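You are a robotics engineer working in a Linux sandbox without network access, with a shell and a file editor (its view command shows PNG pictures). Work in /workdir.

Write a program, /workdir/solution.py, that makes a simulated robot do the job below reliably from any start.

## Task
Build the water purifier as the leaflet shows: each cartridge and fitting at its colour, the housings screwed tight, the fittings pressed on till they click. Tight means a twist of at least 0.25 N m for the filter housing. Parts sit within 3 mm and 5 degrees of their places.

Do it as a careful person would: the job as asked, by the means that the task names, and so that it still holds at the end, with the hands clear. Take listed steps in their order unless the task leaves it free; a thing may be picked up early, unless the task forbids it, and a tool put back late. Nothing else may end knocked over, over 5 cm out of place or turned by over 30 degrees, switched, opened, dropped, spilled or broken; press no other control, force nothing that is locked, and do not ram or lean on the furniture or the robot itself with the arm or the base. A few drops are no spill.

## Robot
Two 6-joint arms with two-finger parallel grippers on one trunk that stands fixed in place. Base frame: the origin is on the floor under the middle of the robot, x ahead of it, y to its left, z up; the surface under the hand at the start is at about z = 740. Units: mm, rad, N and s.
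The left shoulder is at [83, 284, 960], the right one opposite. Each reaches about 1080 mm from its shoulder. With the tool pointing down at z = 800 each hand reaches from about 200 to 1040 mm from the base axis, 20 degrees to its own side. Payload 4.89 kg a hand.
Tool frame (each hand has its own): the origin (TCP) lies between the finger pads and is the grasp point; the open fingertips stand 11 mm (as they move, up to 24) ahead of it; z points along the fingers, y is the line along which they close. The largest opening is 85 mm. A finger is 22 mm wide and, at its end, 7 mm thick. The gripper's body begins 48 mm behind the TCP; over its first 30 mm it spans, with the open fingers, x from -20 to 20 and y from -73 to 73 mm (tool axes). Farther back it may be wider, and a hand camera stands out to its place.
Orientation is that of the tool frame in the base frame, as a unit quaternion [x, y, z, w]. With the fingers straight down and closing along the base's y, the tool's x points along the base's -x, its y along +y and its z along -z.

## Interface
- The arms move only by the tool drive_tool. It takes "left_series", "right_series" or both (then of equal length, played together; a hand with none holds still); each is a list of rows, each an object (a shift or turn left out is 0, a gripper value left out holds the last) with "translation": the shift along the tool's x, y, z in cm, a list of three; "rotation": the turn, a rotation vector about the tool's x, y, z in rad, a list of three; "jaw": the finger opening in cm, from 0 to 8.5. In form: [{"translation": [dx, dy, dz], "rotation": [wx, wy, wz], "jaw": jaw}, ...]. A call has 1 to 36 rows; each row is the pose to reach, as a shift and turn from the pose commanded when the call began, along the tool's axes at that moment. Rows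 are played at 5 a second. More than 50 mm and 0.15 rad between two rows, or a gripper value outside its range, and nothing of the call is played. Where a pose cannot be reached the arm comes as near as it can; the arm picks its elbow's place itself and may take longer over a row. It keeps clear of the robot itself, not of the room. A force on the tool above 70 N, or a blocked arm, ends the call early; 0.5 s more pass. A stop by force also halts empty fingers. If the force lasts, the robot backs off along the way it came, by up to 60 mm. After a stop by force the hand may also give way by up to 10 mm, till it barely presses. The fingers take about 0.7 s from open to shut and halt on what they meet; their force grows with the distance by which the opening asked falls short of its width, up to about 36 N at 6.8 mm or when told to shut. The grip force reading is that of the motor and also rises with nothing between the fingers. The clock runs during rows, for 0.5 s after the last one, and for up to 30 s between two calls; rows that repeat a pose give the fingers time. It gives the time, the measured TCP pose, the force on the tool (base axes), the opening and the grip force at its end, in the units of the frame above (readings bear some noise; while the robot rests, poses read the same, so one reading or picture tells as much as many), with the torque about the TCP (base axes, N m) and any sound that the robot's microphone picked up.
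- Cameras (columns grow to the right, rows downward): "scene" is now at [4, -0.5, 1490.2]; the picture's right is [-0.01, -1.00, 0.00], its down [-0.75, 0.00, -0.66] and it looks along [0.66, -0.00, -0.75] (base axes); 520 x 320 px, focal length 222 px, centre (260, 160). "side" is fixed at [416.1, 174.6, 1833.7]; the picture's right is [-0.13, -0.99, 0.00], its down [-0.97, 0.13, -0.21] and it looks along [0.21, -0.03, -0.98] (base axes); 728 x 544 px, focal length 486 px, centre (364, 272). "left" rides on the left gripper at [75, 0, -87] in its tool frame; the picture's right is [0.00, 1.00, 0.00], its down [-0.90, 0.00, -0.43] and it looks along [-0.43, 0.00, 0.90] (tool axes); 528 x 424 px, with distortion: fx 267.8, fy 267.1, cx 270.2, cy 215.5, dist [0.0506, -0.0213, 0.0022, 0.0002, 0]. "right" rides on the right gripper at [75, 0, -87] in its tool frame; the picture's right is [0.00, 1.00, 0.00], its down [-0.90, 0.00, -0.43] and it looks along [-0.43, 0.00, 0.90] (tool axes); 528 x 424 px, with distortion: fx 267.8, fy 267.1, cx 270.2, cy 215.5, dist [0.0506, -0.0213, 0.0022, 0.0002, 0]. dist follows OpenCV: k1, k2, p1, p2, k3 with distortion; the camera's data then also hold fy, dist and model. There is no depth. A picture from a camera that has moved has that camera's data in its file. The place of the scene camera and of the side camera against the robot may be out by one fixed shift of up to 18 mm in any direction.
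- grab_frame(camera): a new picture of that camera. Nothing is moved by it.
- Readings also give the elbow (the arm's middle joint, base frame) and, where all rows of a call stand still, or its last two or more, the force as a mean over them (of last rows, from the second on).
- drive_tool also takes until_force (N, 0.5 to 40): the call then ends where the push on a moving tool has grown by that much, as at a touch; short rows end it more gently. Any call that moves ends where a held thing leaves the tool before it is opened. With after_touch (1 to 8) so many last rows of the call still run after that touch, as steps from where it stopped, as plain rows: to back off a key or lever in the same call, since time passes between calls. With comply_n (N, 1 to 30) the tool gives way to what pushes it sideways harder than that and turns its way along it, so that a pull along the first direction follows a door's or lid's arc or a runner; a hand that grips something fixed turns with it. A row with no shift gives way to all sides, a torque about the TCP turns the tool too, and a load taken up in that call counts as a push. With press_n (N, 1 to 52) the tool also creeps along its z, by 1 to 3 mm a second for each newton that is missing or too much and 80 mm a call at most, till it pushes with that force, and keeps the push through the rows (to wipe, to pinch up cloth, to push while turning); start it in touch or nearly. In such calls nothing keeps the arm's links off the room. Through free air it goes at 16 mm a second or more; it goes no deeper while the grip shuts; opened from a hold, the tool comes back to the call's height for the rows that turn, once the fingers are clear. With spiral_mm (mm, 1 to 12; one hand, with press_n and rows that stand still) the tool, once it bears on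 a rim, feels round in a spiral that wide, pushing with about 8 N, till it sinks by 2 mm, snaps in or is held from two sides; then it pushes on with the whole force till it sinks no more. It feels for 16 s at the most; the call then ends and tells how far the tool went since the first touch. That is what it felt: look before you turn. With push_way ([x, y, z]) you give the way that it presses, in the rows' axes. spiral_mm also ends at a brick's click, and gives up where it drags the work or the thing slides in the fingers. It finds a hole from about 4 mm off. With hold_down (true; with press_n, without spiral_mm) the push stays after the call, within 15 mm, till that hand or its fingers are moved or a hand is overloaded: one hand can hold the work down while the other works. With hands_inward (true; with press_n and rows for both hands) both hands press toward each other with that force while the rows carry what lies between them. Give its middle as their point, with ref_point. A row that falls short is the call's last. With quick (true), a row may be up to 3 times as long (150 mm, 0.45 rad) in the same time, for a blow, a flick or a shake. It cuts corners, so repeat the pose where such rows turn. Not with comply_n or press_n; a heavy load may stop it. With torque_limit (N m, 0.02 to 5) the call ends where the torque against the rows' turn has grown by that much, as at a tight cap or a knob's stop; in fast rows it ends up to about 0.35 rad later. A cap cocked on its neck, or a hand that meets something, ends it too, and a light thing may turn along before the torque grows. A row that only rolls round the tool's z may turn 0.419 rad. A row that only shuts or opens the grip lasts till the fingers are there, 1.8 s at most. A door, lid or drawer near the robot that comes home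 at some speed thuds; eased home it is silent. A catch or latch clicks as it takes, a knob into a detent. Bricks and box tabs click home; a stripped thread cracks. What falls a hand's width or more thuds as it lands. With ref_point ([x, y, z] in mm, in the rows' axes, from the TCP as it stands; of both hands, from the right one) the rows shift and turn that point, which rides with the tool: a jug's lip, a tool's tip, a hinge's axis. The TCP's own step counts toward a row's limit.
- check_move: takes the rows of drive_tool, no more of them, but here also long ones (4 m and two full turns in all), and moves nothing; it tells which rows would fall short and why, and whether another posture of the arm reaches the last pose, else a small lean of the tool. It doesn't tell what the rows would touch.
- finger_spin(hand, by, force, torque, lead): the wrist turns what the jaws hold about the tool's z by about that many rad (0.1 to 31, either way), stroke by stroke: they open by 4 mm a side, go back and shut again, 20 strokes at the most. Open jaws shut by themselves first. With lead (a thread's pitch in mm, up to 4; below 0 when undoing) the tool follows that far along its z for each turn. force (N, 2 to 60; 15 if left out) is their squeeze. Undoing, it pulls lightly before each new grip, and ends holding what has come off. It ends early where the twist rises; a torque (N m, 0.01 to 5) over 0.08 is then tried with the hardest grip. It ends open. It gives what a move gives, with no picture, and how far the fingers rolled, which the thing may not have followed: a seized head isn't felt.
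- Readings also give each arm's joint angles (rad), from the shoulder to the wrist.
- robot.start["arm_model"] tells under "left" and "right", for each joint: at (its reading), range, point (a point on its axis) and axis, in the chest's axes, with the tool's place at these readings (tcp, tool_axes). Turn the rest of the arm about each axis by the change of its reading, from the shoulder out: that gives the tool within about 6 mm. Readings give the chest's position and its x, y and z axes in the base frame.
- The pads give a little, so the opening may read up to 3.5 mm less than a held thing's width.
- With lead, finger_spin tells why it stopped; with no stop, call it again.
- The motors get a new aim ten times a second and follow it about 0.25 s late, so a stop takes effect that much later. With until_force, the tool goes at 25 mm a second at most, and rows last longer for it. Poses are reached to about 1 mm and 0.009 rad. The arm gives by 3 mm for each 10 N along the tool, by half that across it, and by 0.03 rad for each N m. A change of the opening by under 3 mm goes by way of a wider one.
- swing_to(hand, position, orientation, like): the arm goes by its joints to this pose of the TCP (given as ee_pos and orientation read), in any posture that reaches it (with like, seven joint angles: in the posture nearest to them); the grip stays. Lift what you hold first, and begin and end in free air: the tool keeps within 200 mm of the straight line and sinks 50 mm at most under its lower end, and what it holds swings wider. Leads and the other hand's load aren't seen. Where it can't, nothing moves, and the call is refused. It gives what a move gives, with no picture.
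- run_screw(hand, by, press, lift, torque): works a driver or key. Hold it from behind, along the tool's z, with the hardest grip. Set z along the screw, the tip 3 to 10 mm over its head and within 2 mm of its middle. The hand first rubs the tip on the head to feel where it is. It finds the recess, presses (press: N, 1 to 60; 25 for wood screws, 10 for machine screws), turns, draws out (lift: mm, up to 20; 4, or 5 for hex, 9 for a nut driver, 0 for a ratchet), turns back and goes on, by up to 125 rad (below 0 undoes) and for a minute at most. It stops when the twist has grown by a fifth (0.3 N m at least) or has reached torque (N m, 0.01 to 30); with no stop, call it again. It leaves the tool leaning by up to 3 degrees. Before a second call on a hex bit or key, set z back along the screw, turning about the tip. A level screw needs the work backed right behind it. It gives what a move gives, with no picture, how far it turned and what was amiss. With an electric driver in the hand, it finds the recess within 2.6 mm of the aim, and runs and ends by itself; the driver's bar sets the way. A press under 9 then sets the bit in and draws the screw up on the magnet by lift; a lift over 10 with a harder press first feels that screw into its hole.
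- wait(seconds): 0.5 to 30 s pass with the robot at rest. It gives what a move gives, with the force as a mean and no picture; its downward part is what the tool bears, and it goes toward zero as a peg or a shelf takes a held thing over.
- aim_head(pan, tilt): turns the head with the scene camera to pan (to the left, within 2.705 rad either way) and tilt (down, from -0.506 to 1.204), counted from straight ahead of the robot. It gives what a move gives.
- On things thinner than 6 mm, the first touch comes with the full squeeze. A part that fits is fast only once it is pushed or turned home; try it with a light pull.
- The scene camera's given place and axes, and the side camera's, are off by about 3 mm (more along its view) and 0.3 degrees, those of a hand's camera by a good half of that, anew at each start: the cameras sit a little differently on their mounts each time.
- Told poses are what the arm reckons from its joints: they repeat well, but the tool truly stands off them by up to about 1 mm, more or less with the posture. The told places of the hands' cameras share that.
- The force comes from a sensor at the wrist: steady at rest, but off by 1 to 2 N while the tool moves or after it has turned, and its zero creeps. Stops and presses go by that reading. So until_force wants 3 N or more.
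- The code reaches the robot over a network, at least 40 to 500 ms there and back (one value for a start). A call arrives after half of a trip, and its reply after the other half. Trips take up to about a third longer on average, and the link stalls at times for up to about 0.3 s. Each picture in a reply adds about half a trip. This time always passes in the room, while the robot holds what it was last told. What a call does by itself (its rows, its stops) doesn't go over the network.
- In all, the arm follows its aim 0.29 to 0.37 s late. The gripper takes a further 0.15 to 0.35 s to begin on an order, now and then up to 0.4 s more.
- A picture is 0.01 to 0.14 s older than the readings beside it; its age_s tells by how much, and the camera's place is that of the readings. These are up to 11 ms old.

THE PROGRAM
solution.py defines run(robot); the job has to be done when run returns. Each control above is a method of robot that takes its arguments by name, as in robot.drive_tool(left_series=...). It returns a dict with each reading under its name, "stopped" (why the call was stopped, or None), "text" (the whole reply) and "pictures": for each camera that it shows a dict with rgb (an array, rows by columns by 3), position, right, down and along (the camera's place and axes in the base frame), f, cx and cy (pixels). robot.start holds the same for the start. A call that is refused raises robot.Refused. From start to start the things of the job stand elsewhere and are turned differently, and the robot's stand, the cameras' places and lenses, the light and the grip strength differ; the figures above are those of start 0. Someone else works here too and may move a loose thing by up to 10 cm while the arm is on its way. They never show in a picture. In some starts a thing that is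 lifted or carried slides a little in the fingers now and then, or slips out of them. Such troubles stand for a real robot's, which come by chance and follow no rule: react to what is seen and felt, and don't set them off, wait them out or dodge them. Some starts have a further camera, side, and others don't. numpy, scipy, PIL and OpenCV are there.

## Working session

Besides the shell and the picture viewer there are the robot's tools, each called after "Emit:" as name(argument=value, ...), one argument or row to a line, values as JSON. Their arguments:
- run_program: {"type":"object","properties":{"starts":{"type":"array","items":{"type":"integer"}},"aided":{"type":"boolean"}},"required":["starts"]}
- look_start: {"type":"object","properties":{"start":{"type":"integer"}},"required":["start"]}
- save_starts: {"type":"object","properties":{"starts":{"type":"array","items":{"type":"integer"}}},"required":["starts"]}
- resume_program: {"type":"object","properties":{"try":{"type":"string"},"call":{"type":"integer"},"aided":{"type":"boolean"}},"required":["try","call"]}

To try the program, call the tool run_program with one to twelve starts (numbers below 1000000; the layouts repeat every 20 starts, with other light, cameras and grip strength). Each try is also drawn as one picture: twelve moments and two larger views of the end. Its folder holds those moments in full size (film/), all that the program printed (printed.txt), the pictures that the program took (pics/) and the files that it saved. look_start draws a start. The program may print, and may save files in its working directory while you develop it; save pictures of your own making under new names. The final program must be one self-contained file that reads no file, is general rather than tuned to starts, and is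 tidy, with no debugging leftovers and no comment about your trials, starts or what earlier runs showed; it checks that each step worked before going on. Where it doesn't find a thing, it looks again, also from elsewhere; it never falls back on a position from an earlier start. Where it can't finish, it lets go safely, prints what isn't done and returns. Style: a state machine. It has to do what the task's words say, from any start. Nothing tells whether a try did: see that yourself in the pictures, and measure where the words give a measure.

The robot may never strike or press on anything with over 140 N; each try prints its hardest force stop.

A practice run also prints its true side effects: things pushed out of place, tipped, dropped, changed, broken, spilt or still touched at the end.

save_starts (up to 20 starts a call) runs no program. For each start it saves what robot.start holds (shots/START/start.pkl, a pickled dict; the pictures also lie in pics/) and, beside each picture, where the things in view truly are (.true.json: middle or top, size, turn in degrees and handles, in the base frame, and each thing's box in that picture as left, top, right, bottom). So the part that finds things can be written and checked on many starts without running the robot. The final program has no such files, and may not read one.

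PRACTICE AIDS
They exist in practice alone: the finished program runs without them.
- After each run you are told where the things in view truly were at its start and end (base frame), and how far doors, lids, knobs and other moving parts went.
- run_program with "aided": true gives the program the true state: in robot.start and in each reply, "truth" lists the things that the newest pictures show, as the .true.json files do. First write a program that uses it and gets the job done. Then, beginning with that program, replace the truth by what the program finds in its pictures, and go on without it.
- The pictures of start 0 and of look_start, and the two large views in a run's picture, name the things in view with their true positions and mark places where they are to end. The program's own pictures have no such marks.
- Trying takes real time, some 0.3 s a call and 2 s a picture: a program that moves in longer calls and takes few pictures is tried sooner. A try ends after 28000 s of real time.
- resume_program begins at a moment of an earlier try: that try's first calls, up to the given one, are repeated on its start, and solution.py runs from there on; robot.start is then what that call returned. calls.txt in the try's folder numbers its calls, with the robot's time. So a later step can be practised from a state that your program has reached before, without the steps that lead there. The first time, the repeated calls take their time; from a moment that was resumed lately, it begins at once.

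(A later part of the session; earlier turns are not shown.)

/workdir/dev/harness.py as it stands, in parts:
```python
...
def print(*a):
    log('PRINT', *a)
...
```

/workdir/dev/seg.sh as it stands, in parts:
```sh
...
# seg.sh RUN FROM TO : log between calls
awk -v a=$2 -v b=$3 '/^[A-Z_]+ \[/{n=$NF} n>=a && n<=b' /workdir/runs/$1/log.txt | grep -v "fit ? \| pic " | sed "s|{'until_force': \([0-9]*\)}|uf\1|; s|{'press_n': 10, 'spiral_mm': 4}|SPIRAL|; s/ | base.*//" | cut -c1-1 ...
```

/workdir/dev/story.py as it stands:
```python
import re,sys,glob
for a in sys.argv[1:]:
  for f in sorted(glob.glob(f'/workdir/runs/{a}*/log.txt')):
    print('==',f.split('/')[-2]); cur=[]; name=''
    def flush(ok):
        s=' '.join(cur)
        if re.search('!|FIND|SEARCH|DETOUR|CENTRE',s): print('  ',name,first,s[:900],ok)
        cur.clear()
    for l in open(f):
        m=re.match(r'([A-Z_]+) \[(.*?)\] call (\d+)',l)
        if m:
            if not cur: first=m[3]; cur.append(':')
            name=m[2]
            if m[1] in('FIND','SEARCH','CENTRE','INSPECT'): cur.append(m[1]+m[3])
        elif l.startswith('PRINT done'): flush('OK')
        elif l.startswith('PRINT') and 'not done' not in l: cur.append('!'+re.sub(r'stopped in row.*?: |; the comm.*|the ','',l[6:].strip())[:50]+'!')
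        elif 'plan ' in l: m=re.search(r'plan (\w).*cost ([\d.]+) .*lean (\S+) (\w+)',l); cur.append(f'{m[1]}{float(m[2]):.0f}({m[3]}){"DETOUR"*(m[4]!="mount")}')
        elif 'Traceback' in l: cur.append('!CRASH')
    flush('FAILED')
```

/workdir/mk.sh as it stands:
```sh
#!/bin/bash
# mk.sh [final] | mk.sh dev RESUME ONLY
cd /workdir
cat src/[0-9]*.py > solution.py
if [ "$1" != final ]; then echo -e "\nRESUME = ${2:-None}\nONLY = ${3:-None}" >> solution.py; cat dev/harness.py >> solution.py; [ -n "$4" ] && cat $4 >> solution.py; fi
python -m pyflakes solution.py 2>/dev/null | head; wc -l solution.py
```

View /workdir/pics/spa.png

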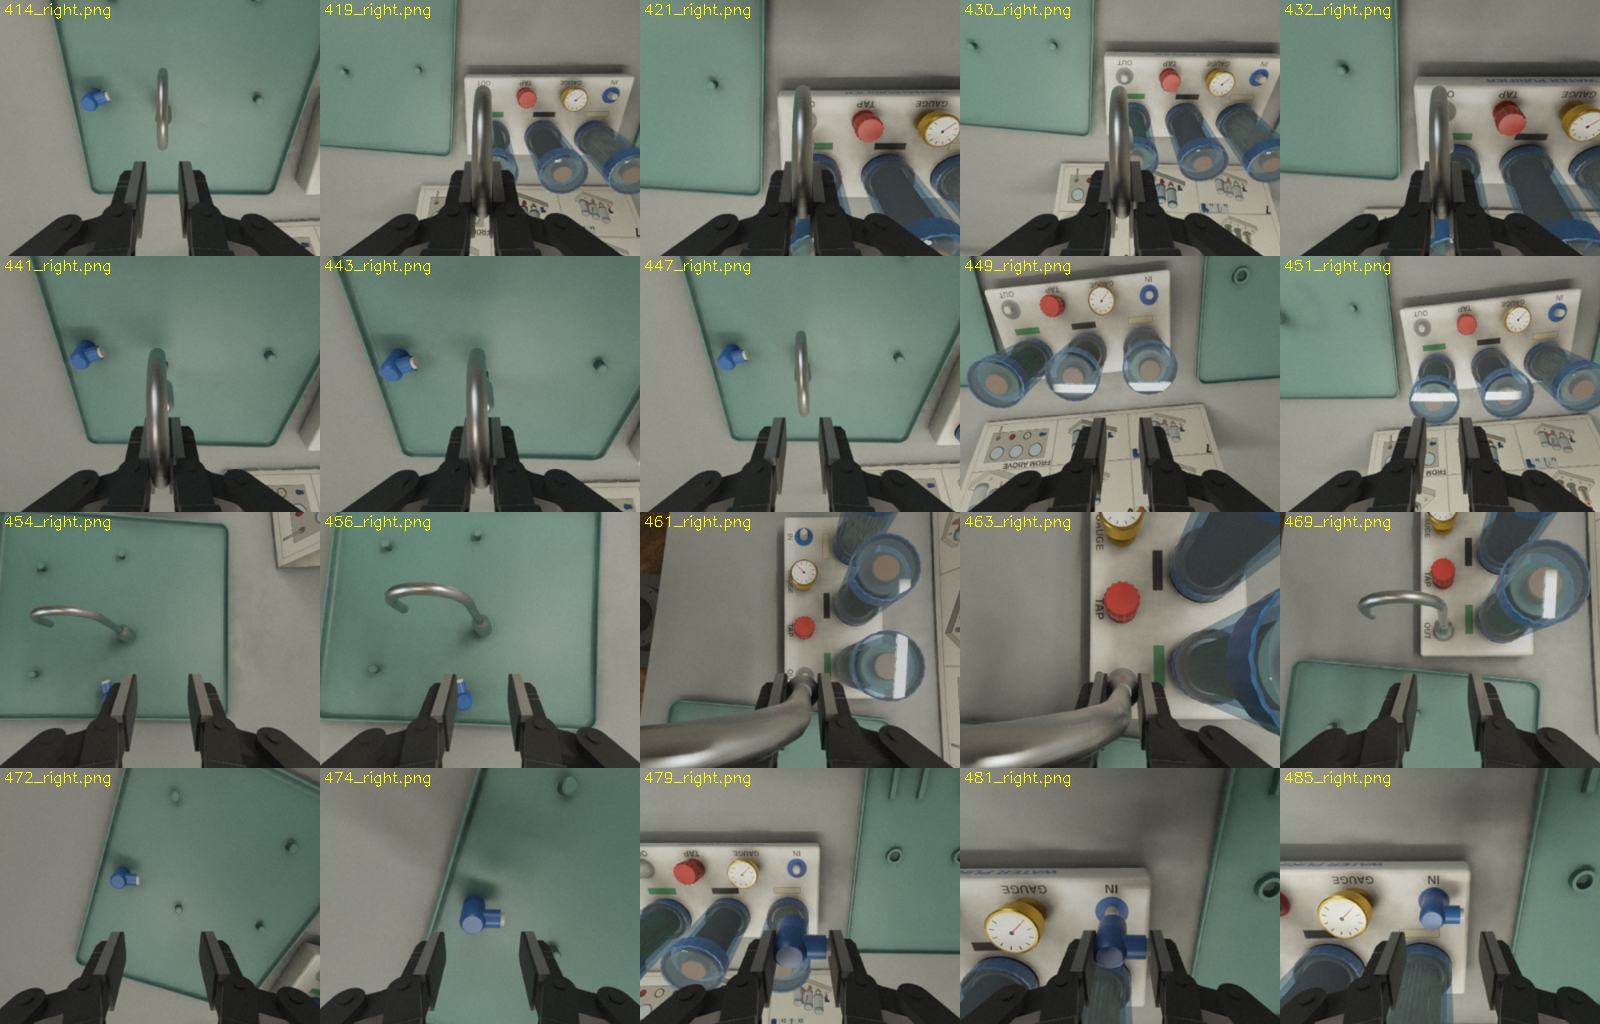

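```bash
cd /workdir; grep -n -i "spout" src/15_parts.py src/10_shapes.py; sed -n '/^def spout/,/^$/p' src/15_parts.py; grep -n "class Grip" -A14 src/15_parts.py; for r in runs/026* runs/027*; do echo "== $r"; awk '/^[A-Z_]+ \[/{s=$0} s ~ /spout/' $r/log.txt | grep "plan \|SPIRAL\|spiral_mm\|PRINT\|snap" | cut -c1-200 | sed "s/{'press_n': 10, 'spiral_mm': 4}/SPIRAL/; s/{'until_force': \([0-9]*\)}/uf\1/" | cut -c1-150 | head -6; done 2>/dev/null | head -120
```

```text
src/15_parts.py:16:SPOUT_PEG = (20.0, -30.0)
src/15_parts.py:125:    pegs = [stub(3, *place) for place in (SPOUT_PEG, (5, 84), (-98, 59), (-98, -82))]
src/15_parts.py:187:def spout_kind():
src/15_parts.py:188:    """The spout stands only on its peg in a tray, and leans there; by one grip its bend hides its foot."""
src/15_parts.py:200:    lying = Kind("lying spout", streak, [(glint, along, 1)])
src/15_parts.py:201:    return Kind("spout", body, spots, rests, grips, least=0.4, round=False, keyed=True, lying=lying)
src/15_parts.py:209:ELBOW, GAUGE, KNOB, SPOUT = FITTINGS = elbow_kind(), gauge_kind(), knob_kind(), spout_kind()
src/15_parts.py:210:KIT = {HOUSING: 3, **dict.fromkeys(CARTRIDGES, 1), KNOB: 1, BUNG: 3, GAUGE: 1, ELBOW: 1, RING: 3, SPOUT: 1}
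def spout_kind():
    """The spout stands only on its peg in a tray, and leans there; by one grip its bend hides its foot."""
    a = np.linspace(0, np.pi, 34)
    arc = np.stack([0 * a, 30 * np.cos(a) - 30, 97.2 + 30 * np.sin(a)], 1)
    line = np.vstack([spaced(37.4 * Z, arc[0], 3), arc, spaced(arc[-1], arc[-1] - 12 * Z, 3)])
    body = Body([Turned([(9.5, 0), (9.5, 33.4), (5.5, 37.4)], ANY), Tube(line, 3.9, ANY)])
    beside = np.vstack([line[19::8] + side * X for side in (-14, 14)])
    along = np.vstack([line[::3], 10 * Z, 25 * Z])
    spots = [(chrome, along, 1), (chrome, beside, -0.8)]
    grips = (Grip((0, -7, 104), 7.9, 18, (270,)), Grip((0, -7, 104), 7.9, 18, (90,), cost=2),
             Grip((0, 0, 25), 19, 3, (0, 90, 180, 270)), *(Grip((x, 0, 25), 19, 3, (0, 180), 1) for x in (-2, 2)))
    rests = ((4, 90), (90, 5), (90, 175))
    streak = Body([Tube(line, 2.2, LIGHT), Tube(spaced(0 * Z, 33 * Z, 3), 4.5, LIGHT)])
    lying = Kind("lying spout", streak, [(glint, along, 1)])
    return Kind("spout", body, spots, rests, grips, least=0.4, round=False, keyed=True, lying=lying)

22:class Grip:
23-    """Where the fingers may take a part: round a point, with their tips `beyond` mm past it.
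24-    The less sure a grip is, the higher is its cost."""
25-    point: tuple
26-    width: float
27-    beyond: float
28-    headings: tuple = tuple(range(0, 360, 15))
29-    cost: float = 0.0
30-
31-
32-@dataclass(eq=False)
33-class Kind:
34-    """A sort of thing.  Its spots (colour, points, weight) are what a search looks for.  Each of its
35-    rests, standing first, tells which way of it then points up (tilt from z and heading, in degrees).
36-    A true fit of it is better than `least`.  A round thing's outline shows no heading;
== runs/026_start80
    plan right spout at [ 671.5 -290.   808.1] cost 4.5 w7.9 lean 4/0 mount [619.5 -49.3 772. ] cpu 0.1
  342 t773 r 14 uf6 p[612.4 -48.3 882.5] r0.50 F[7.7 0.8 0.2] Tz-0.01 w8.1 g36 STOP touch heard: snap
PRINT done: spout
== runs/026_start81
    plan left spout at [ 620.7 -290.9  808.1] cost 3.3 w7.9 lean 14/10 mount [575.  -47.5 772. ] cpu 0.2
  345 t759 l 14 uf6 p[567.2 -45.1 883.2] r-2.76 F[ 4.8 -1.3 -1.8] Tz-0.05 w8.1 g43 STOP touch heard: snap
PRINT done: spout
== runs/026_start82
    plan right spout at [ 721.1 -490.3  808.1] cost 4.4 w7.9 lean 4/0 mount [ 721.4 -258.7  772. ] cpu 0.1
  330 t680 r 6 uf14 p[ 711.4 -257.8  883.3] r0.05 F[3.2 0.5 0.7] Tz-0.03 w8.1 g36 STOP touch heard: snap
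PRINT done: spout
== runs/026_start83
    plan right spout at [ 670.  -440.7  808.1] cost 4.4 w7.9 lean 4/0 mount [ 700.3 -206.4  772. ] cpu 0.1
  424 t1004 r 15 uf6 p[ 691.8 -206.2  883. ] r0.07 F[ 2.6  2.3 -0.1] Tz0.03 w8.1 g24 STOP touch heard: snap
PRINT done: spout
== runs/026_start84
    plan left spout at [ 514.7 -263.2  808.1] cost 1.1 w7.9 lean 4/0 mount [619.5  -4.  772. ] cpu 0.1
  327 t787 l 14 uf6 p[615.7 -11.1 882.3] r-1.45 F[-1.   3.6 -1.1] Tz-0.08 w8.0 g41 STOP touch heard: snap
PRINT done: spout
== runs/026_start85
    plan left spout at [ 555.4 -322.1  808.1] cost 1.9 w7.9 lean 4/0 mount [664.3 -83.7 772. ] cpu 0.2
    plan left spout at [ 558.6 -305.5  800.8] cost 1.8 w7.9 lean 11/0 mount [664.4 -84.6 772. ] cpu 0.1
    plan right spout at [ 557.1 -306.6  804.8] cost 5.1 w19 lean 19/30 mount [664.2 -84.7 772. ] cpu 0.1
    plan right spout at [ 554.6 -308.1  810.7] cost 5.2 w7.9 lean 12/0 mount [664.1 -83.9 772. ] cpu 0.1
  501 t1229 r 6 SPIRAL p[ 665.4 -105.4  876.2] r-1.46 F[1.6 0.1 6.2] Tz-0.08 w8.1 g22  the right: [0.6, -3.5, -5.9]|hardest press of base, trunk or ar
PRINT press: the spout did not click
== runs/026_start86
    plan right spout at [ 719.8 -440.8  808.1] cost 1.9 w7.9 lean 4/0 mount [ 809.4 -174.5  772. ] cpu 0.2
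  330 t674 r 5 uf14 p[ 808.5 -180.7  882.9] r1.78 F[-6.   0.4  1. ] Tz-0.03 w8.0 g40 STOP touch heard: snap
PRINT done: spout
== runs/026_start87
    plan right spout at [ 570.7 -440.9  808.1] cost 1.3 w7.9 lean 4/0 mount [591.   -6.3 772. ] cpu 0.1
  354 t841 r 14 uf6 p[597.8  -4.3 886.9] r0.13 F[-2.3 -0.7  0.5] Tz0.01 w8.0 g42 STOP touch heard: snap
PRINT done: spout
== runs/026_start88
    plan right spout at [ 722.  -490.3  808.1] cost 1.6 w7.9 lean 4/0 mount [ 818.7 -242.5  772. ] cpu 0.2
  346 t726 r 14 uf6 p[ 816.3 -248.5  882.9] r1.92 F[ 0.2  3.5 -1.4] Tz-0.02 w7.9 g29 STOP touch heard: snap
PRINT done: spout
== runs/026_start89
    plan right spout at [ 665.2 -328.8  808.1] cost 5.0 w7.9 lean 4/0 mount [534.   45.3 772. ] cpu 0.1
  333 t761 r 14 uf6 p[535.1  54.3 882.5] r2.25 F[ 1.1 -3.3 -1.8] Tz0.01 w8.0 g24 STOP touch heard: snap
PRINT done: spout
== runs/026_start94
    plan left spout at [ 522.4 -291.9  808.1] cost 1.1 w7.9 lean 4/0 mount [499.6 -49.3 772. ] cpu 0.1
  371 t828 l 6 uf14 p[492.3 -47.2 882.6] r-2.64 F[-0.1  1.1  1.1] Tz-0.03 w7.9 g23 STOP touch heard: snap
PRINT done: spout
== runs/026_start99
    plan right spout at [ 721.4 -390.5  808.1] cost 4.4 w7.9 lean 4/0 mount [ 795.8 -167.8  772. ] cpu 0.1
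  463 t885 r 6 SPIRAL p[ 784.6 -167.3  881.9] r0.15 F[ 3.4 -0.2  1.6] Tz0.01 w7.9 g39 STOP sank the right: [0.3, 0.4, -12.3]|heard: snap
PRINT done: spout
== runs/027_start103
    plan right spout at [ 671.2 -439.9  808.1] cost 4.4 w7.9 lean 4/0 mount [ 701.3 -206.4  772. ] cpu 0.2
  363 t811 r 14 uf6 p[ 694.9 -206.1  882. ] r0.08 F[ 5.2  0.1 -0.6] Tz0.0 w8.1 g39 STOP touch heard: snap
PRINT done: spout
== runs/027_start105
    plan left spout at [ 554.2 -322.9  808.1] cost 1.9 w7.9 lean 4/0 mount [664.7 -84.4 772. ] cpu 0.1
  338 t712 l 6 SPIRAL p[664.1 -88.  882.7] r-1.04 F[0.5 0.2 0.3] Tz-0.06 w8.0 g21 STOP sank the left: [-1.3, 1.8, -0.8]|heard: snap
PRINT done: spout
== runs/027_start107
    plan right spout at [ 569.6 -441.2  808.1] cost 1.3 w7.9 lean 4/0 mount [580.1  -3.3 772. ] cpu 0.2
  338 t703 r 14 uf6 p[586.2  -1.7 882.8] r0.02 F[-3.2  0.9 -1. ] Tz0.03 w8.0 g25 STOP touch heard: snap
PRINT done: spout
== runs/027_start110
    plan right spout at [ 607.1 -507.6  808.1] cost 1.6 w7.9 lean 4/0 mount [ 525.5 -130.8  772. ] cpu 0.1
  340 t818 r 14 uf6 p[ 524.8 -125.3  883.8] r-1.54 F[ 1.9 -2.7 -2.1] Tz-0.03 w8.0 g34 STOP touch heard: snap
PRINT done: spout
== runs/027_start111
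    plan left spout at [ 568.6 -289.6  808.1] cost 1.6 w7.9 lean 4/0 mount [697.7  13.9 772. ] cpu 0.1
  336 t763 l 14 uf6 p[697.3   8.3 883. ] r-1.13 F[-5.6  3.8 -1.1] Tz-0.02 w8.0 g38 STOP touch heard: snap
PRINT done: spout
== runs/027_start112
    plan right spout at [ 720.7 -390.1  808.1] cost 4.4 w7.9 lean 4/0 mount [ 762.1 -170.1  772. ] cpu 0.2
  350 t745 r 14 uf6 p[ 755.1 -170.1  882.6] r0.07 F[ 5.8  3.2 -0.2] Tz-0.04 w8.1 g28 STOP touch heard: snap
PRINT done: spout
== runs/027_start113
    plan right spout at [ 542.2 -465.   811.4] cost 0.5 w7.9 lean 1/0 mount [ 460.6 -142.9  772. ] cpu 0.1
    plan right spout at [ 501.3 -441.3  808.1] cost 3.7 w7.9 lean 4/0 mount [ 461.2 -142.7  772. ] cpu 0.1
  361 t801 r 6 uf14 p[ 460.7 -134.8  882.4] r-1.30 F[-1.  -4.1  0.5] Tz0.0 w8.1 g39 STOP touch heard: snap
PRINT done: spout
== runs/027_start115
    plan right spout at [ 521.2 -391.3  808.1] cost 2.6 w7.9 lean 4/0 mount [ 471.6 -161.2  772. ] cpu 0.2
  362 t856 r 14 uf6 p[ 465.  -159.7  882.5] r-2.78 F[-0.2  0.2 -1.4] Tz0.0 w8.1 g32 STOP touch heard: snap
PRINT done: spout
== runs/027_start116
    plan left spout at [ 514.5 -330.2  808.1] cost 1.6 w7.9 lean 4/0 mount [587.8 -79.5 772. ] cpu 0.2
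  337 t812 l 14 uf6 p[585.6 -85.1 882.1] r-1.30 F[-0.1  6.9 -0.8] Tz-0.05 w8.0 g43 STOP touch heard: snap
PRINT done: spout
== runs/027_start117
    plan right spout at [ 572.4 -489.8  808.1] cost 2.9 w7.9 lean 4/0 mount [ 581.2 -253.9  772. ] cpu 0.1
  342 t850 r 15 uf6 p[ 570.3 -250.8  885.4] r-2.91 F[ 6.8 -0.9 -1.7] Tz-0.04 w8.1 g43 STOP touch heard: snap
PRINT done: spout
== runs/027_start118
    plan left spout at [ 564.  -353.4  808.1] cost 4.0 w7.9 lean 14/10 mount [503.2  67.1 772. ] cpu 0.2
  402 t919 l 14 uf6 p[505.2  73.  882.4] r1.73 F[ 0.5 -3.4 -2.8] Tz0.0 w8.2 g41 STOP touch heard: snap
PRINT done: spout
== runs/027_start119
    plan right spout at [ 721.  -390.   808.1] cost 4.4 w7.9 lean 4/0 mount [ 798.2 -166.   772. ] cpu 0.1
  379 t896 r 14 uf6 p[ 792.2 -166.1  882.4] r0.14 F[ 6.2  1.1 -2.2] Tz-0.02 w8.1 g26 STOP touch heard: snap
PRINT done: spout
```

View /workdir/pics/spb.png

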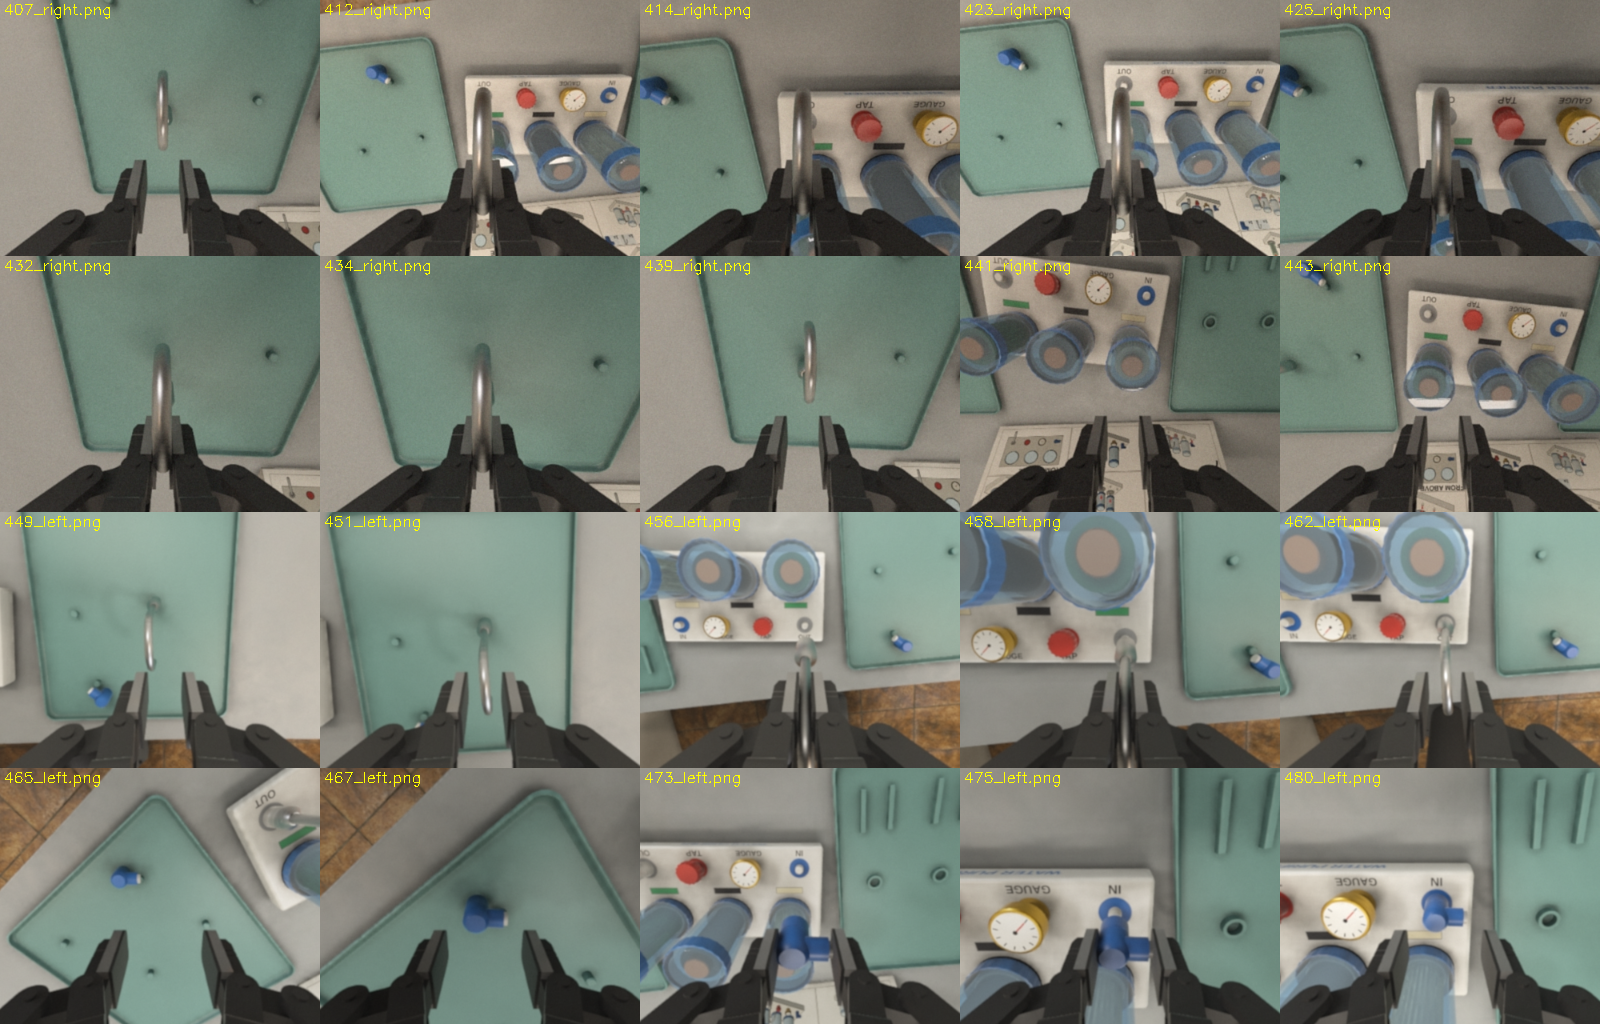

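```bash
cd /workdir; ./mk.sh dev
```

```text
2293 solution.py
```

Emit:
run_program(
  starts=[212,220],
  aided=true,
)

```text
start 212: the program ran to its end; ended at 1214 s after 579 calls; force stops 0; side effects: none; picture: runs/038_start212/film.png
truly, at the start (base frame, mm): purifier base middle [793.0, -67.0, 768.0], turned -84.0 degrees; sealing ring middle [610.0, 329.0, 754.0], turned -85.0 degrees; sediment cartridge middle [795.0, -456.0, 789.0], turned 123.0 degrees; top bung middle [630.0, 3.0, 750.0], turned 113.0 degrees; sealing ring middle [617.0, 240.0, 754.0], turned -85.0 degrees; carbon cartridge middle [778.0, -252.0, 789.0], turned 102.0 degrees; top bung middle [641.0, 52.0, 750.0], turned 108.0 degrees; sealing ring middle [625.0, 151.0, 754.0], turned -85.0 degrees; membrane cartridge middle [856.0, -340.0, 789.0], turned 123.0 degrees; top bung middle [830.0, 391.0, 754.0], turned -131.0 degrees; filter housing middle [761.0, 341.0, 801.0], turned 43.0 degrees; filter housing middle [703.0, 256.0, 801.0], turned 171.0 degrees; filter housing middle [832.0, 183.0, 801.0], turned -72.0 degrees; inlet elbow middle [733.0, -467.0, 760.0], turned -71.0 degrees; pressure gauge middle [633.0, -231.0, 758.0], turned -170.0 degrees; tap knob middle [578.0, -122.0, 753.0], turned 23.0 degrees
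truly, at the end (base frame, mm): purifier base middle [792.0, -70.0, 768.0], turned -83.0 degrees; sealing ring middle [812.0, 16.0, 773.0], turned 65.0 degrees; sediment cartridge middle [812.0, 17.0, 829.0], turned 156.0 degrees; top bung middle [822.0, -67.0, 874.0], turned 73.0 degrees; sealing ring middle [831.0, -150.0, 773.0], turned -108.0 degrees; carbon cartridge middle [822.0, -68.0, 829.0], turned -25.0 degrees; top bung middle [813.0, 17.0, 874.0], turned 129.0 degrees; sealing ring middle [822.0, -67.0, 773.0], turned -108.0 degrees; membrane cartridge middle [831.0, -150.0, 829.0], turned 144.0 degrees; top bung middle [831.0, -150.0, 874.0], turned -171.0 degrees; filter housing middle [822.0, -67.0, 832.0], turned -18.0 degrees; filter housing middle [832.0, -150.0, 832.0], turned 154.0 degrees; filter housing middle [812.0, 17.0, 832.0], turned 82.0 degrees; inlet elbow middle [740.0, 29.0, 789.0], turned -85.0 degrees; pressure gauge middle [748.0, -41.0, 787.0], turned -83.0 degrees; tap knob middle [756.0, -109.0, 786.0], turned 24.0 degrees
END t=1214.3 left=[]

start 220: the program ran to its end; ended at 1155 s after 483 calls; force stops 0; side effects: none; picture: runs/038_start220/film.png
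truly, at the start (base frame, mm): purifier base middle [670.0, 44.0, 768.0], turned -96.0 degrees; sealing ring middle [583.0, 430.0, 754.0], turned -90.0 degrees; sediment cartridge middle [678.0, -341.0, 789.0], turned -142.0 degrees; top bung middle [492.0, 265.0, 750.0], turned -3.0 degrees; sealing ring middle [583.0, 340.0, 754.0], turned -90.0 degrees; carbon cartridge middle [702.0, -194.0, 789.0], turned -66.0 degrees; top bung middle [528.0, 37.0, 750.0], turned -106.0 degrees; sealing ring middle [583.0, 250.0, 754.0], turned -90.0 degrees; membrane cartridge middle [810.0, -284.0, 789.0], turned 77.0 degrees; top bung middle [821.0, 55.0, 750.0], turned 159.0 degrees; filter housing middle [746.0, 429.0, 801.0], turned 162.0 degrees; filter housing middle [894.0, 392.0, 797.0], turned -177.0 degrees; filter housing middle [763.0, 315.0, 801.0], turned 135.0 degrees; inlet elbow middle [568.0, -206.0, 760.0], turned -131.0 degrees; pressure gauge middle [940.0, -232.0, 754.0], turned 48.0 degrees; tap knob middle [552.0, -56.0, 753.0], turned 41.0 degrees
truly, at the end (base frame, mm): purifier base middle [668.0, 44.0, 768.0], turned -96.0 degrees; sealing ring middle [697.0, 41.0, 773.0], turned -128.0 degrees; sediment cartridge middle [707.0, 125.0, 829.0], turned -103.0 degrees; top bung middle [698.0, 42.0, 874.0], turned -25.0 degrees; sealing ring middle [706.0, 125.0, 773.0], turned -111.0 degrees; carbon cartridge middle [698.0, 41.0, 829.0], turned -43.0 degrees; top bung middle [707.0, 125.0, 874.0], turned -112.0 degrees; sealing ring middle [689.0, -43.0, 773.0], turned -111.0 degrees; membrane cartridge middle [688.0, -42.0, 829.0], turned 100.0 degrees; top bung middle [688.0, -42.0, 874.0], turned 152.0 degrees; filter housing middle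 [698.0, 41.0, 832.0], turned 134.0 degrees; filter housing middle [707.0, 124.0, 832.0], turned 154.0 degrees; filter housing middle [688.0, -43.0, 832.0], turned 122.0 degrees; inlet elbow middle [640.0, 153.0, 789.0], turned -98.0 degrees; pressure gauge middle [632.0, 82.0, 787.0], turned -95.0 degrees; tap knob middle [624.0, 15.0, 786.0], turned 35.0 degrees
END t=1154.5 left=[]
```

```bash
cd /workdir; python dev/story.py 038; for r in runs/038*; do echo "== $r"; awk '/^[A-Z_]+ \[/{s=$0} s ~ /spout/' $r/log.txt | grep -v " pic \|fit ? " | sed "s/{'press_n': 10, 'spiral_mm': 4}/SPIRAL/; s/{'until_force': \([0-9]*\)}/uf\1/" | cut -c1-170 | head -44; done
```

```text
== 038_start212
   carbon cartridge 78 : r0(0/0) !carry: held thing left tool! FIND87 INSPECT91 r30(0/0)DETOUR INSPECT111 r8(45/45) !lift: held thing left tool! FIND125 r8(45/45) OK
   top bung 191 : l9(0/0)DETOUR r4(0/0) OK
   filter housing 224 : INSPECT224 l1(0/0) CENTRE249 !housing does not draw tight! !lift: filter housing is caught! FIND318 INSPECT322 CENTRE329 OK
   filter housing 358 : INSPECT358 l2(10/10) CENTRE383 OK
   filter housing 418 : INSPECT418 r2(10/10) CENTRE440 OK
   pressure gauge 485 : r1(0/0) !carry: held thing left tool! FIND495 r24(45/45)DETOUR r12(45/45)DETOUR r1(0/0) OK
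== 038_start220
   filter housing 154 : INSPECT154 l0(0/0) CENTRE177 OK
   filter housing 230 : INSPECT230 l0(0/0) CENTRE252 OK
   filter housing 293 : INSPECT293 l0(0/0) CENTRE315 OK
   spout 376 : r4(4/0) !press: spout did not click! !press: spout did not click! INSPECT412 l5(24/20) !press: spout did not click! INSPECT443 r6(30/30) OK
== runs/038_start212
CHOOSE [spout] call 545
    plan right spout at [ 719.8 -390.6  808.1] cost 4.4 w7.9 lean 4/0 mount [ 764.9 -172.7  772. ] cpu 0.2
AIM [spout] call 545
  546 t1146 r 1 jaw20  p[747.5 -40.9 852. ] r0.00 F[-0.3  0.7 -1.1] Tz-0.02 w20.5 g0  
  547 t1149 r 9  p[ 731.3 -346.4  960.3] r-0.12 F[ 0.1  1.5 -1. ] Tz-0.01 w20.5 g0  
      fit spout v1 w3 d[ 0.5 -0.9  0. ] r[-0.  -0.   0.1] q0.68
      fit spout v1 w3 d[ 0. -0.  0.] r[ 0. -0.  0.] q0.68
      fit spout v1 w3 d[ 0. -0.  0.] r[-0. -0.  0.] q0.68
  549 t1151 r 3  p[ 732.4 -390.8  922. ] r-0.19 F[-0.3  1.2 -0.8] Tz-0.01 w20.5 g0  
      fit spout v2 w3 d[-0.4  0.3  0. ] r[-0.  -0.  -0.1] q0.69
      fit spout v2 w3 d[-0.  0.  0.] r[0. 0. 0.] q0.69
      fit spout v2 w6 d[-2.2  0.2 -0.2] r[ 0.7 -2.1 -0.9] q0.75
      fit spout v1 w3 d[-0.2  0.1  0. ] r[-0.  -0.   0.1] q0.74
    =>  | base 
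GRASP [spout] call 550
  551 t1158 r 28 uf6 p[ 736.7 -391.1  854.3] r-0.18 F[ 0.5 -0.2 -0.1] Tz0.01 w20.5 g0  
  552 t1159 r 1 jaw0  p[ 736.8 -391.   854.2] r-0.19 F[0.7 0.8 0.3] Tz0.02 w8.0 g22  
    =>  | base 
LIFT [spout] call 552
  553 t1161 r 4  p[ 736.8 -390.2  889. ] r-0.18 F[ 0.5 -0.5 -0.9] Tz-0.01 w8.0 g22  
    =>  | base 
CARRY [spout] call 553
  554 t1163 r 7  p[ 758.1 -173.9 1021.1] r0.03 F[ 0.3 -1.1 -0.3] Tz-0.01 w8.0 g22  
    =>  | base ERR[-0.9 -0.1  1.5] tilt 0/0 yaw -83.0/-83.0
ALIGN [spout] call 555
  556 t1166 r 4  p[ 756.6 -173.5  908. ] r0.03 F[ 0.4 -0.5 -0.1] Tz0.0 w8.0 g22  
      fit spout v2 w1 d[0.7 0.1 0. ] r[-0. -0.  0.] q0.41
      fit spout v2 w1 d[4.5 0.6 0. ] r[-0. -0.  0.] q0.48
      fit spout v2 w4 d[-3.5 -0.4  1. ] r[ 0.2 -1.3 -1.7] q0.63
    =>  | base ERR[-0.8 -0.1  1.5] tilt 0/0 yaw -83.0/-83.0
INSERT [spout] call 557
  558 t1171 r 14 uf6 p[ 757.3 -173.6  883.8] r0.01 F[1.6 0.5 0.5] Tz0.0 w8.0 g22 STOP touch 
    =>  | base 
PRESS [spout] call 558
  559 t1173 r 6 uf14 p[ 758.4 -173.2  882.4] r0.01 F[3.5 1.  0. ] Tz-0.03 w8.0 g22 STOP touch heard: snap
  560 t1174 r 1 jaw20  p[ 758.4 -173.1  882.4] r0.01 F[-0.5 -0.6 -0.2] Tz-0.01 w20.0 g0  heard: pop
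  561 t1176 r 6  p[ 758.9 -173.4  949.4] r0.01 F[-0.6 -0.6 -0.6] Tz-0.03 w20.0 g0  
    =>  | base 
VERIFY [spout] call 561
      fit spout v1 w3 d[ 0.7 -0.4  0. ] r[ 0.   0.  -0.8] q0.50
      fit spout v1 w3 d[ 3.3 -0.   0. ] r[ 0.   0.  -0.2] q0.49
      fit spout v1 w6 d[ 5.  -0.3 -0.6] r[-2.4  9.6  1.5] q0.68
PRINT done: spout
    =>  | base ERR[-0.4 -0.6  1.5] tilt 0/0 yaw -83.5/-83.0
== runs/038_start220
CHOOSE [spout] call 376
    plan right spout at [ 669.6 -290.   808.1] cost 4.5 w7.9 lean 4/0 mount [617.  -49.2 772. ] cpu 0.2
AIM [spout] call 376
  377 t872 r 1 jaw20  p[631.6  82.6 848.1] r0.38 F[ 0.2 -0.4 -1.5] Tz-0.03 w20.1 g0  
  378 t875 r 12  p[ 683.  -245.8  961.4] r0.08 F[-0.9 -0.8 -1.1] Tz-0.01 w20.1 g0  
      fit spout v1 w3 d[ 0.4 -0.1  0. ] r[0.  0.  0.2] q0.60
      fit spout v1 w3 d[-0. -0.  0.] r[-0.  0.  0.] q0.60
      fit spout v1 w3 d[-0.1  0.1  0. ] r[-0.  -0.   0.1] q0.59
  380 t878 r 3  p[ 682.3 -289.7  921.7] r0.01 F[-1.2 -0.4 -1.1] Tz-0.01 w20.1 g0  
      fit spout v2 w3 d[-0.2 -0.3  0. ] r[-0.   0.   1.5] q0.64
      fit spout v2 w3 d[ 0. -0.  0.] r[ 0. -0.  0.] q0.64
      fit spout v2 w6 d[-1.1  0.2  0.9] r[ 0.5 -1.  -0.5] q0.68
      fit spout v1 w3 d[0.4 0.1 0. ] r[0.  0.  0.1] q0.69
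    =>  | base 
GRASP [spout] call 381
  382 t885 r 28 uf6 p[ 686.7 -290.4  854.2] r-0.02 F[ 0.7 -0.9 -0.2] Tz0.0 w20.1 g0  
  383 t887 r 1 jaw0  p[ 686.7 -290.4  854.4] r-0.02 F[ 0.5 -0.1  0.1] Tz-0.01 w8.0 g45  
    =>  | base 
LIFT [spout] call 383
  384 t889 r 4  p[ 686.7 -290.7  889.2] r-0.02 F[ 0.1 -0.3 -0.9] Tz-0.02 w8.0 g45  
    =>  | base 
CARRY [spout] call 384
  385 t892 r 8  p[ 608.6  -48.5 1019.8] r0.49 F[ 0.6  0.  -1.4] Tz-0.01 w8.0 g45  
    =>  | base ERR[-1.3  0.3  1.5] tilt 0/0 yaw -96.2/-96.0
ALIGN [spout] call 386
  387 t895 r 4  p[608.4 -48.9 908.8] r0.50 F[ 0.3  0.  -0.5] Tz-0.02 w8.0 g44  
      fit spout v2 w1 d[ 1.2 -0.1  0. ] r[-0. -0. -0.] q0.50
      fit spout v2 w1 d[ 2.8 -0.3  0. ] r[-0. -0. -0.] q0.52
      fit spout v2 w4 d[ 0.3 -0.   9.1] r[ 0.7  6.  -0.6] q0.65
    =>  | base ERR[-0.4  0.9  1.5] tilt 0/0 yaw -96.2/-96.0
INSERT [spout] call 388
  389 t900 r 18 uf6 p[604.9 -47.  894.2] r0.52 F[0.1 0.2 0.5] Tz0.01 w8.0 g45 STOP touch 
  390 t918 r 6 SPIRAL p[605.6 -46.2 894.1] r0.53 F[-2.  -2.6  6.4] Tz-0.01 w8.0 g44  the right: [0.7, 0.6, -0.1]
    =>  | base 
PRESS [spout] call 390
  391 t920 r 5 uf4 p[605.5 -46.1 898.2] r0.52 F[ 0.  -0.5 -0.1] Tz-0.01 w8.0 g45  
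PRINT press: the spout did not click
RECOVER [spout] call 391
  392 t922 r wait {'seconds': 1} p[605.5 -46.1 898.2] r0.52 F[-0.3 -0.2 -0.3] Tz-0.02 w8.0 g45  
  393 t923 r 3 uf15 p[605.6 -46.1 900.9] r0.52 F[ 0.2  0.2 -0.5] Tz0.0 w8.0 g44  
    =>  | base 
CARRY [spout] call 393
  394 t925 r 4  p[ 603.9  -47.7 1014.1] r0.52 F[-0.1  0.  -0.1] Tz0.0 w8.0 g44  
    =>  | base ERR[-1.5  0.3  1.5] tilt 0/0 yaw -96.1/-96.0
```

```bash
cd /workdir; grep -l "heard: .*pop" runs/*/log.txt | tr '\n' ' '; echo; grep -oh "heard: [a-z ,]*" runs/02[2-9]*/log.txt runs/03*/log.txt | sort | uniq -c; grep -B3 "heard: .*pop" runs/*/log.txt | cut -c1-200 | head -40; python - <<'EOF'
import cv2,glob,numpy as np
fs=sorted(glob.glob('runs/038_start212/pics/*.png'))[-8:]
ims=[]
for f in fs[:]:
    im=cv2.imread(f); cv2.putText(im,f.split('/')[-1],(3,14),0,0.5,(0,255,255),1); ims.append(im)
e=cv2.imread(sorted(glob.glob('runs/038_start212/film/*.png'))[-1]); print(e.shape)
ims.append(cv2.resize(e,(528,424)))
cv2.imwrite('pics/spa.png',np.vstack([np.hstack(ims[i:i+3]) for i in range(0,9,3)]))
EOF
```

```text
runs/014_start25/log.txt runs/018_start27/log.txt runs/019_start50/log.txt runs/020_start64/log.txt runs/021_start72/log.txt runs/022_start78/log.txt runs/026_start94/log.txt runs/027_start116/log.txt runs/027_start119/log.txt runs/038_start212/log.txt 
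      5 heard: pop
    127 heard: snap
runs/014_start25/log.txt-GRASP [inlet elbow] call 103
runs/014_start25/log.txt-  104 t227 l 18 {'until_force': 6} p[463.  -87.1 807.6] r2.31 F[0.8 0.3 0.1] Tz0.05 w44.6 g0  
runs/014_start25/log.txt-  105 t229 l 1 jaw0  p[461.9 -86.9 807.8] r2.31 F[-2.5  0.6  0.8] Tz0.02 w32.3 g40  
runs/014_start25/log.txt:  106 t231 l 4  p[462.  -86.8 842. ] r2.31 F[ 0.4  0.4 -1. ] Tz0.01 w32.3 g40  heard: pop
--
runs/018_start27/log.txt-  504 t1039 r 14 {'until_force': 6} p[586.   -1.9 882.2] r0.02 F[-0.5  0.2 -1.6] Tz0.07 w8.1 g23 STOP touch heard: snap
runs/018_start27/log.txt-    =>  | base 
runs/018_start27/log.txt-PRESS [spout] call 504
runs/018_start27/log.txt:  505 t1040 r 1 jaw20  p[587.   -2.1 882.9] r0.02 F[ 0.4  0.3 -0.2] Tz0.02 w20.1 g0  heard: pop
--
runs/019_start50/log.txt-  331 t694 r 6 {'press_n': 10, 'spiral_mm': 4} p[ 522.4 -126.2  882.4] r1.59 F[ 0.5 -3.7 -0.2] Tz0.02 w8.1 g32 STOP sank the right: [3.0, -2.7, -12.3]|heard: snap
runs/019_start50/log.txt-    =>  | base 
runs/019_start50/log.txt-PRESS [spout] call 331
runs/019_start50/log.txt:  332 t696 r 1 jaw20  p[ 522.4 -126.3  882.5] r1.59 F[ 0.3  0.6 -0.1] Tz-0.01 w19.6 g0  heard: pop
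--
runs/020_start64/log.txt-  522 t1143 l 14 {'until_force': 6} p[617.2  -9.3 882.3] r-1.45 F[-1.4  5.  -2.2] Tz-0.04 w8.1 g32 STOP touch heard: snap
runs/020_start64/log.txt-    =>  | base 
runs/020_start64/log.txt-PRESS [spout] call 522
runs/020_start64/log.txt:  523 t1144 l 1 jaw20  p[617.1 -10.9 882.5] r-1.45 F[-0.3 -0.2 -0.2] Tz-0.01 w19.6 g0  heard: pop
--
runs/021_start72/log.txt-  482 t959 r 15 {'until_force': 6} p[ 759.1 -186.3  806.4] r1.23 F[ 0.   0.4 -1.2] Tz0.01 w18.9 g38 STOP touch heard: snap
runs/021_start72/log.txt-    =>  | base 
runs/021_start72/log.txt-PRESS [spout] call 482
runs/021_start72/log.txt:  483 t960 r 1 jaw31  p[ 759.  -186.8  806.4] r1.23 F[0.6 0.  0.2] Tz0.05 w31.6 g0  heard: pop
--
runs/022_start78/log.txt-  528 t1085 r 14 {'until_force': 6} p[701.4  29.9 811. ] r2.19 F[0.2 0.1 0.3] Tz0.01 w32.4 g27 STOP touch heard: snap
runs/022_start78/log.txt-    => ERR[-0.7  0.7 -0.1] tilt 0/0 yaw 169.9/169.0 | base 
runs/022_start78/log.txt-PRESS [inlet elbow] call 528
runs/022_start78/log.txt:  529 t1087 r 1 jaw44  p[702.4  30.2 811. ] r2.18 F[ 0.   0.1 -0.2] Tz0.01 w44.4 g0  heard: pop
--
runs/026_start94/log.txt-  388 t865 l 6 {'press_n': 10, 'spiral_mm': 4} p[516.2 153.8 810.2] r0.18 F[0.3 0.8 0.2] Tz0.02 w32.4 g23 STOP sank the left: [-1.0, -0.9, -10.2]|heard: snap
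runs/026_start94/log.txt-    => ERR[-0.3  0.4 -0.6] tilt 0/0 yaw -96.0/-98.0 | base 
runs/026_start94/log.txt-PRESS [inlet elbow] call 388
runs/026_start94/log.txt:  389 t866 l 1 jaw44  p[516.2 153.8 810.2] r0.18 F[ 0.  -0.5 -0.2] Tz0.01 w44.4 g0  heard: pop
--
runs/027_start116/log.txt-  354 t852 r 14 {'until_force': 6} p[393.7 -17.8 810.6] r-0.64 F[0.2 0.1 0.2] Tz0.01 w32.5 g42 STOP touch heard: snap
runs/027_start116/log.txt-    => ERR[-0.2  0.3 -0.5] tilt 0/0 yaw -17.7/-19.0 | base 
runs/027_start116/log.txt-PRESS [inlet elbow] call 354
runs/027_start116/log.txt:  355 t854 r 1 jaw44  p[393.7 -17.8 810.6] r-0.63 F[-0.2 -0.1  0.4] Tz0.01 w44.8 g0  heard: pop
--
(400, 640, 3)
```

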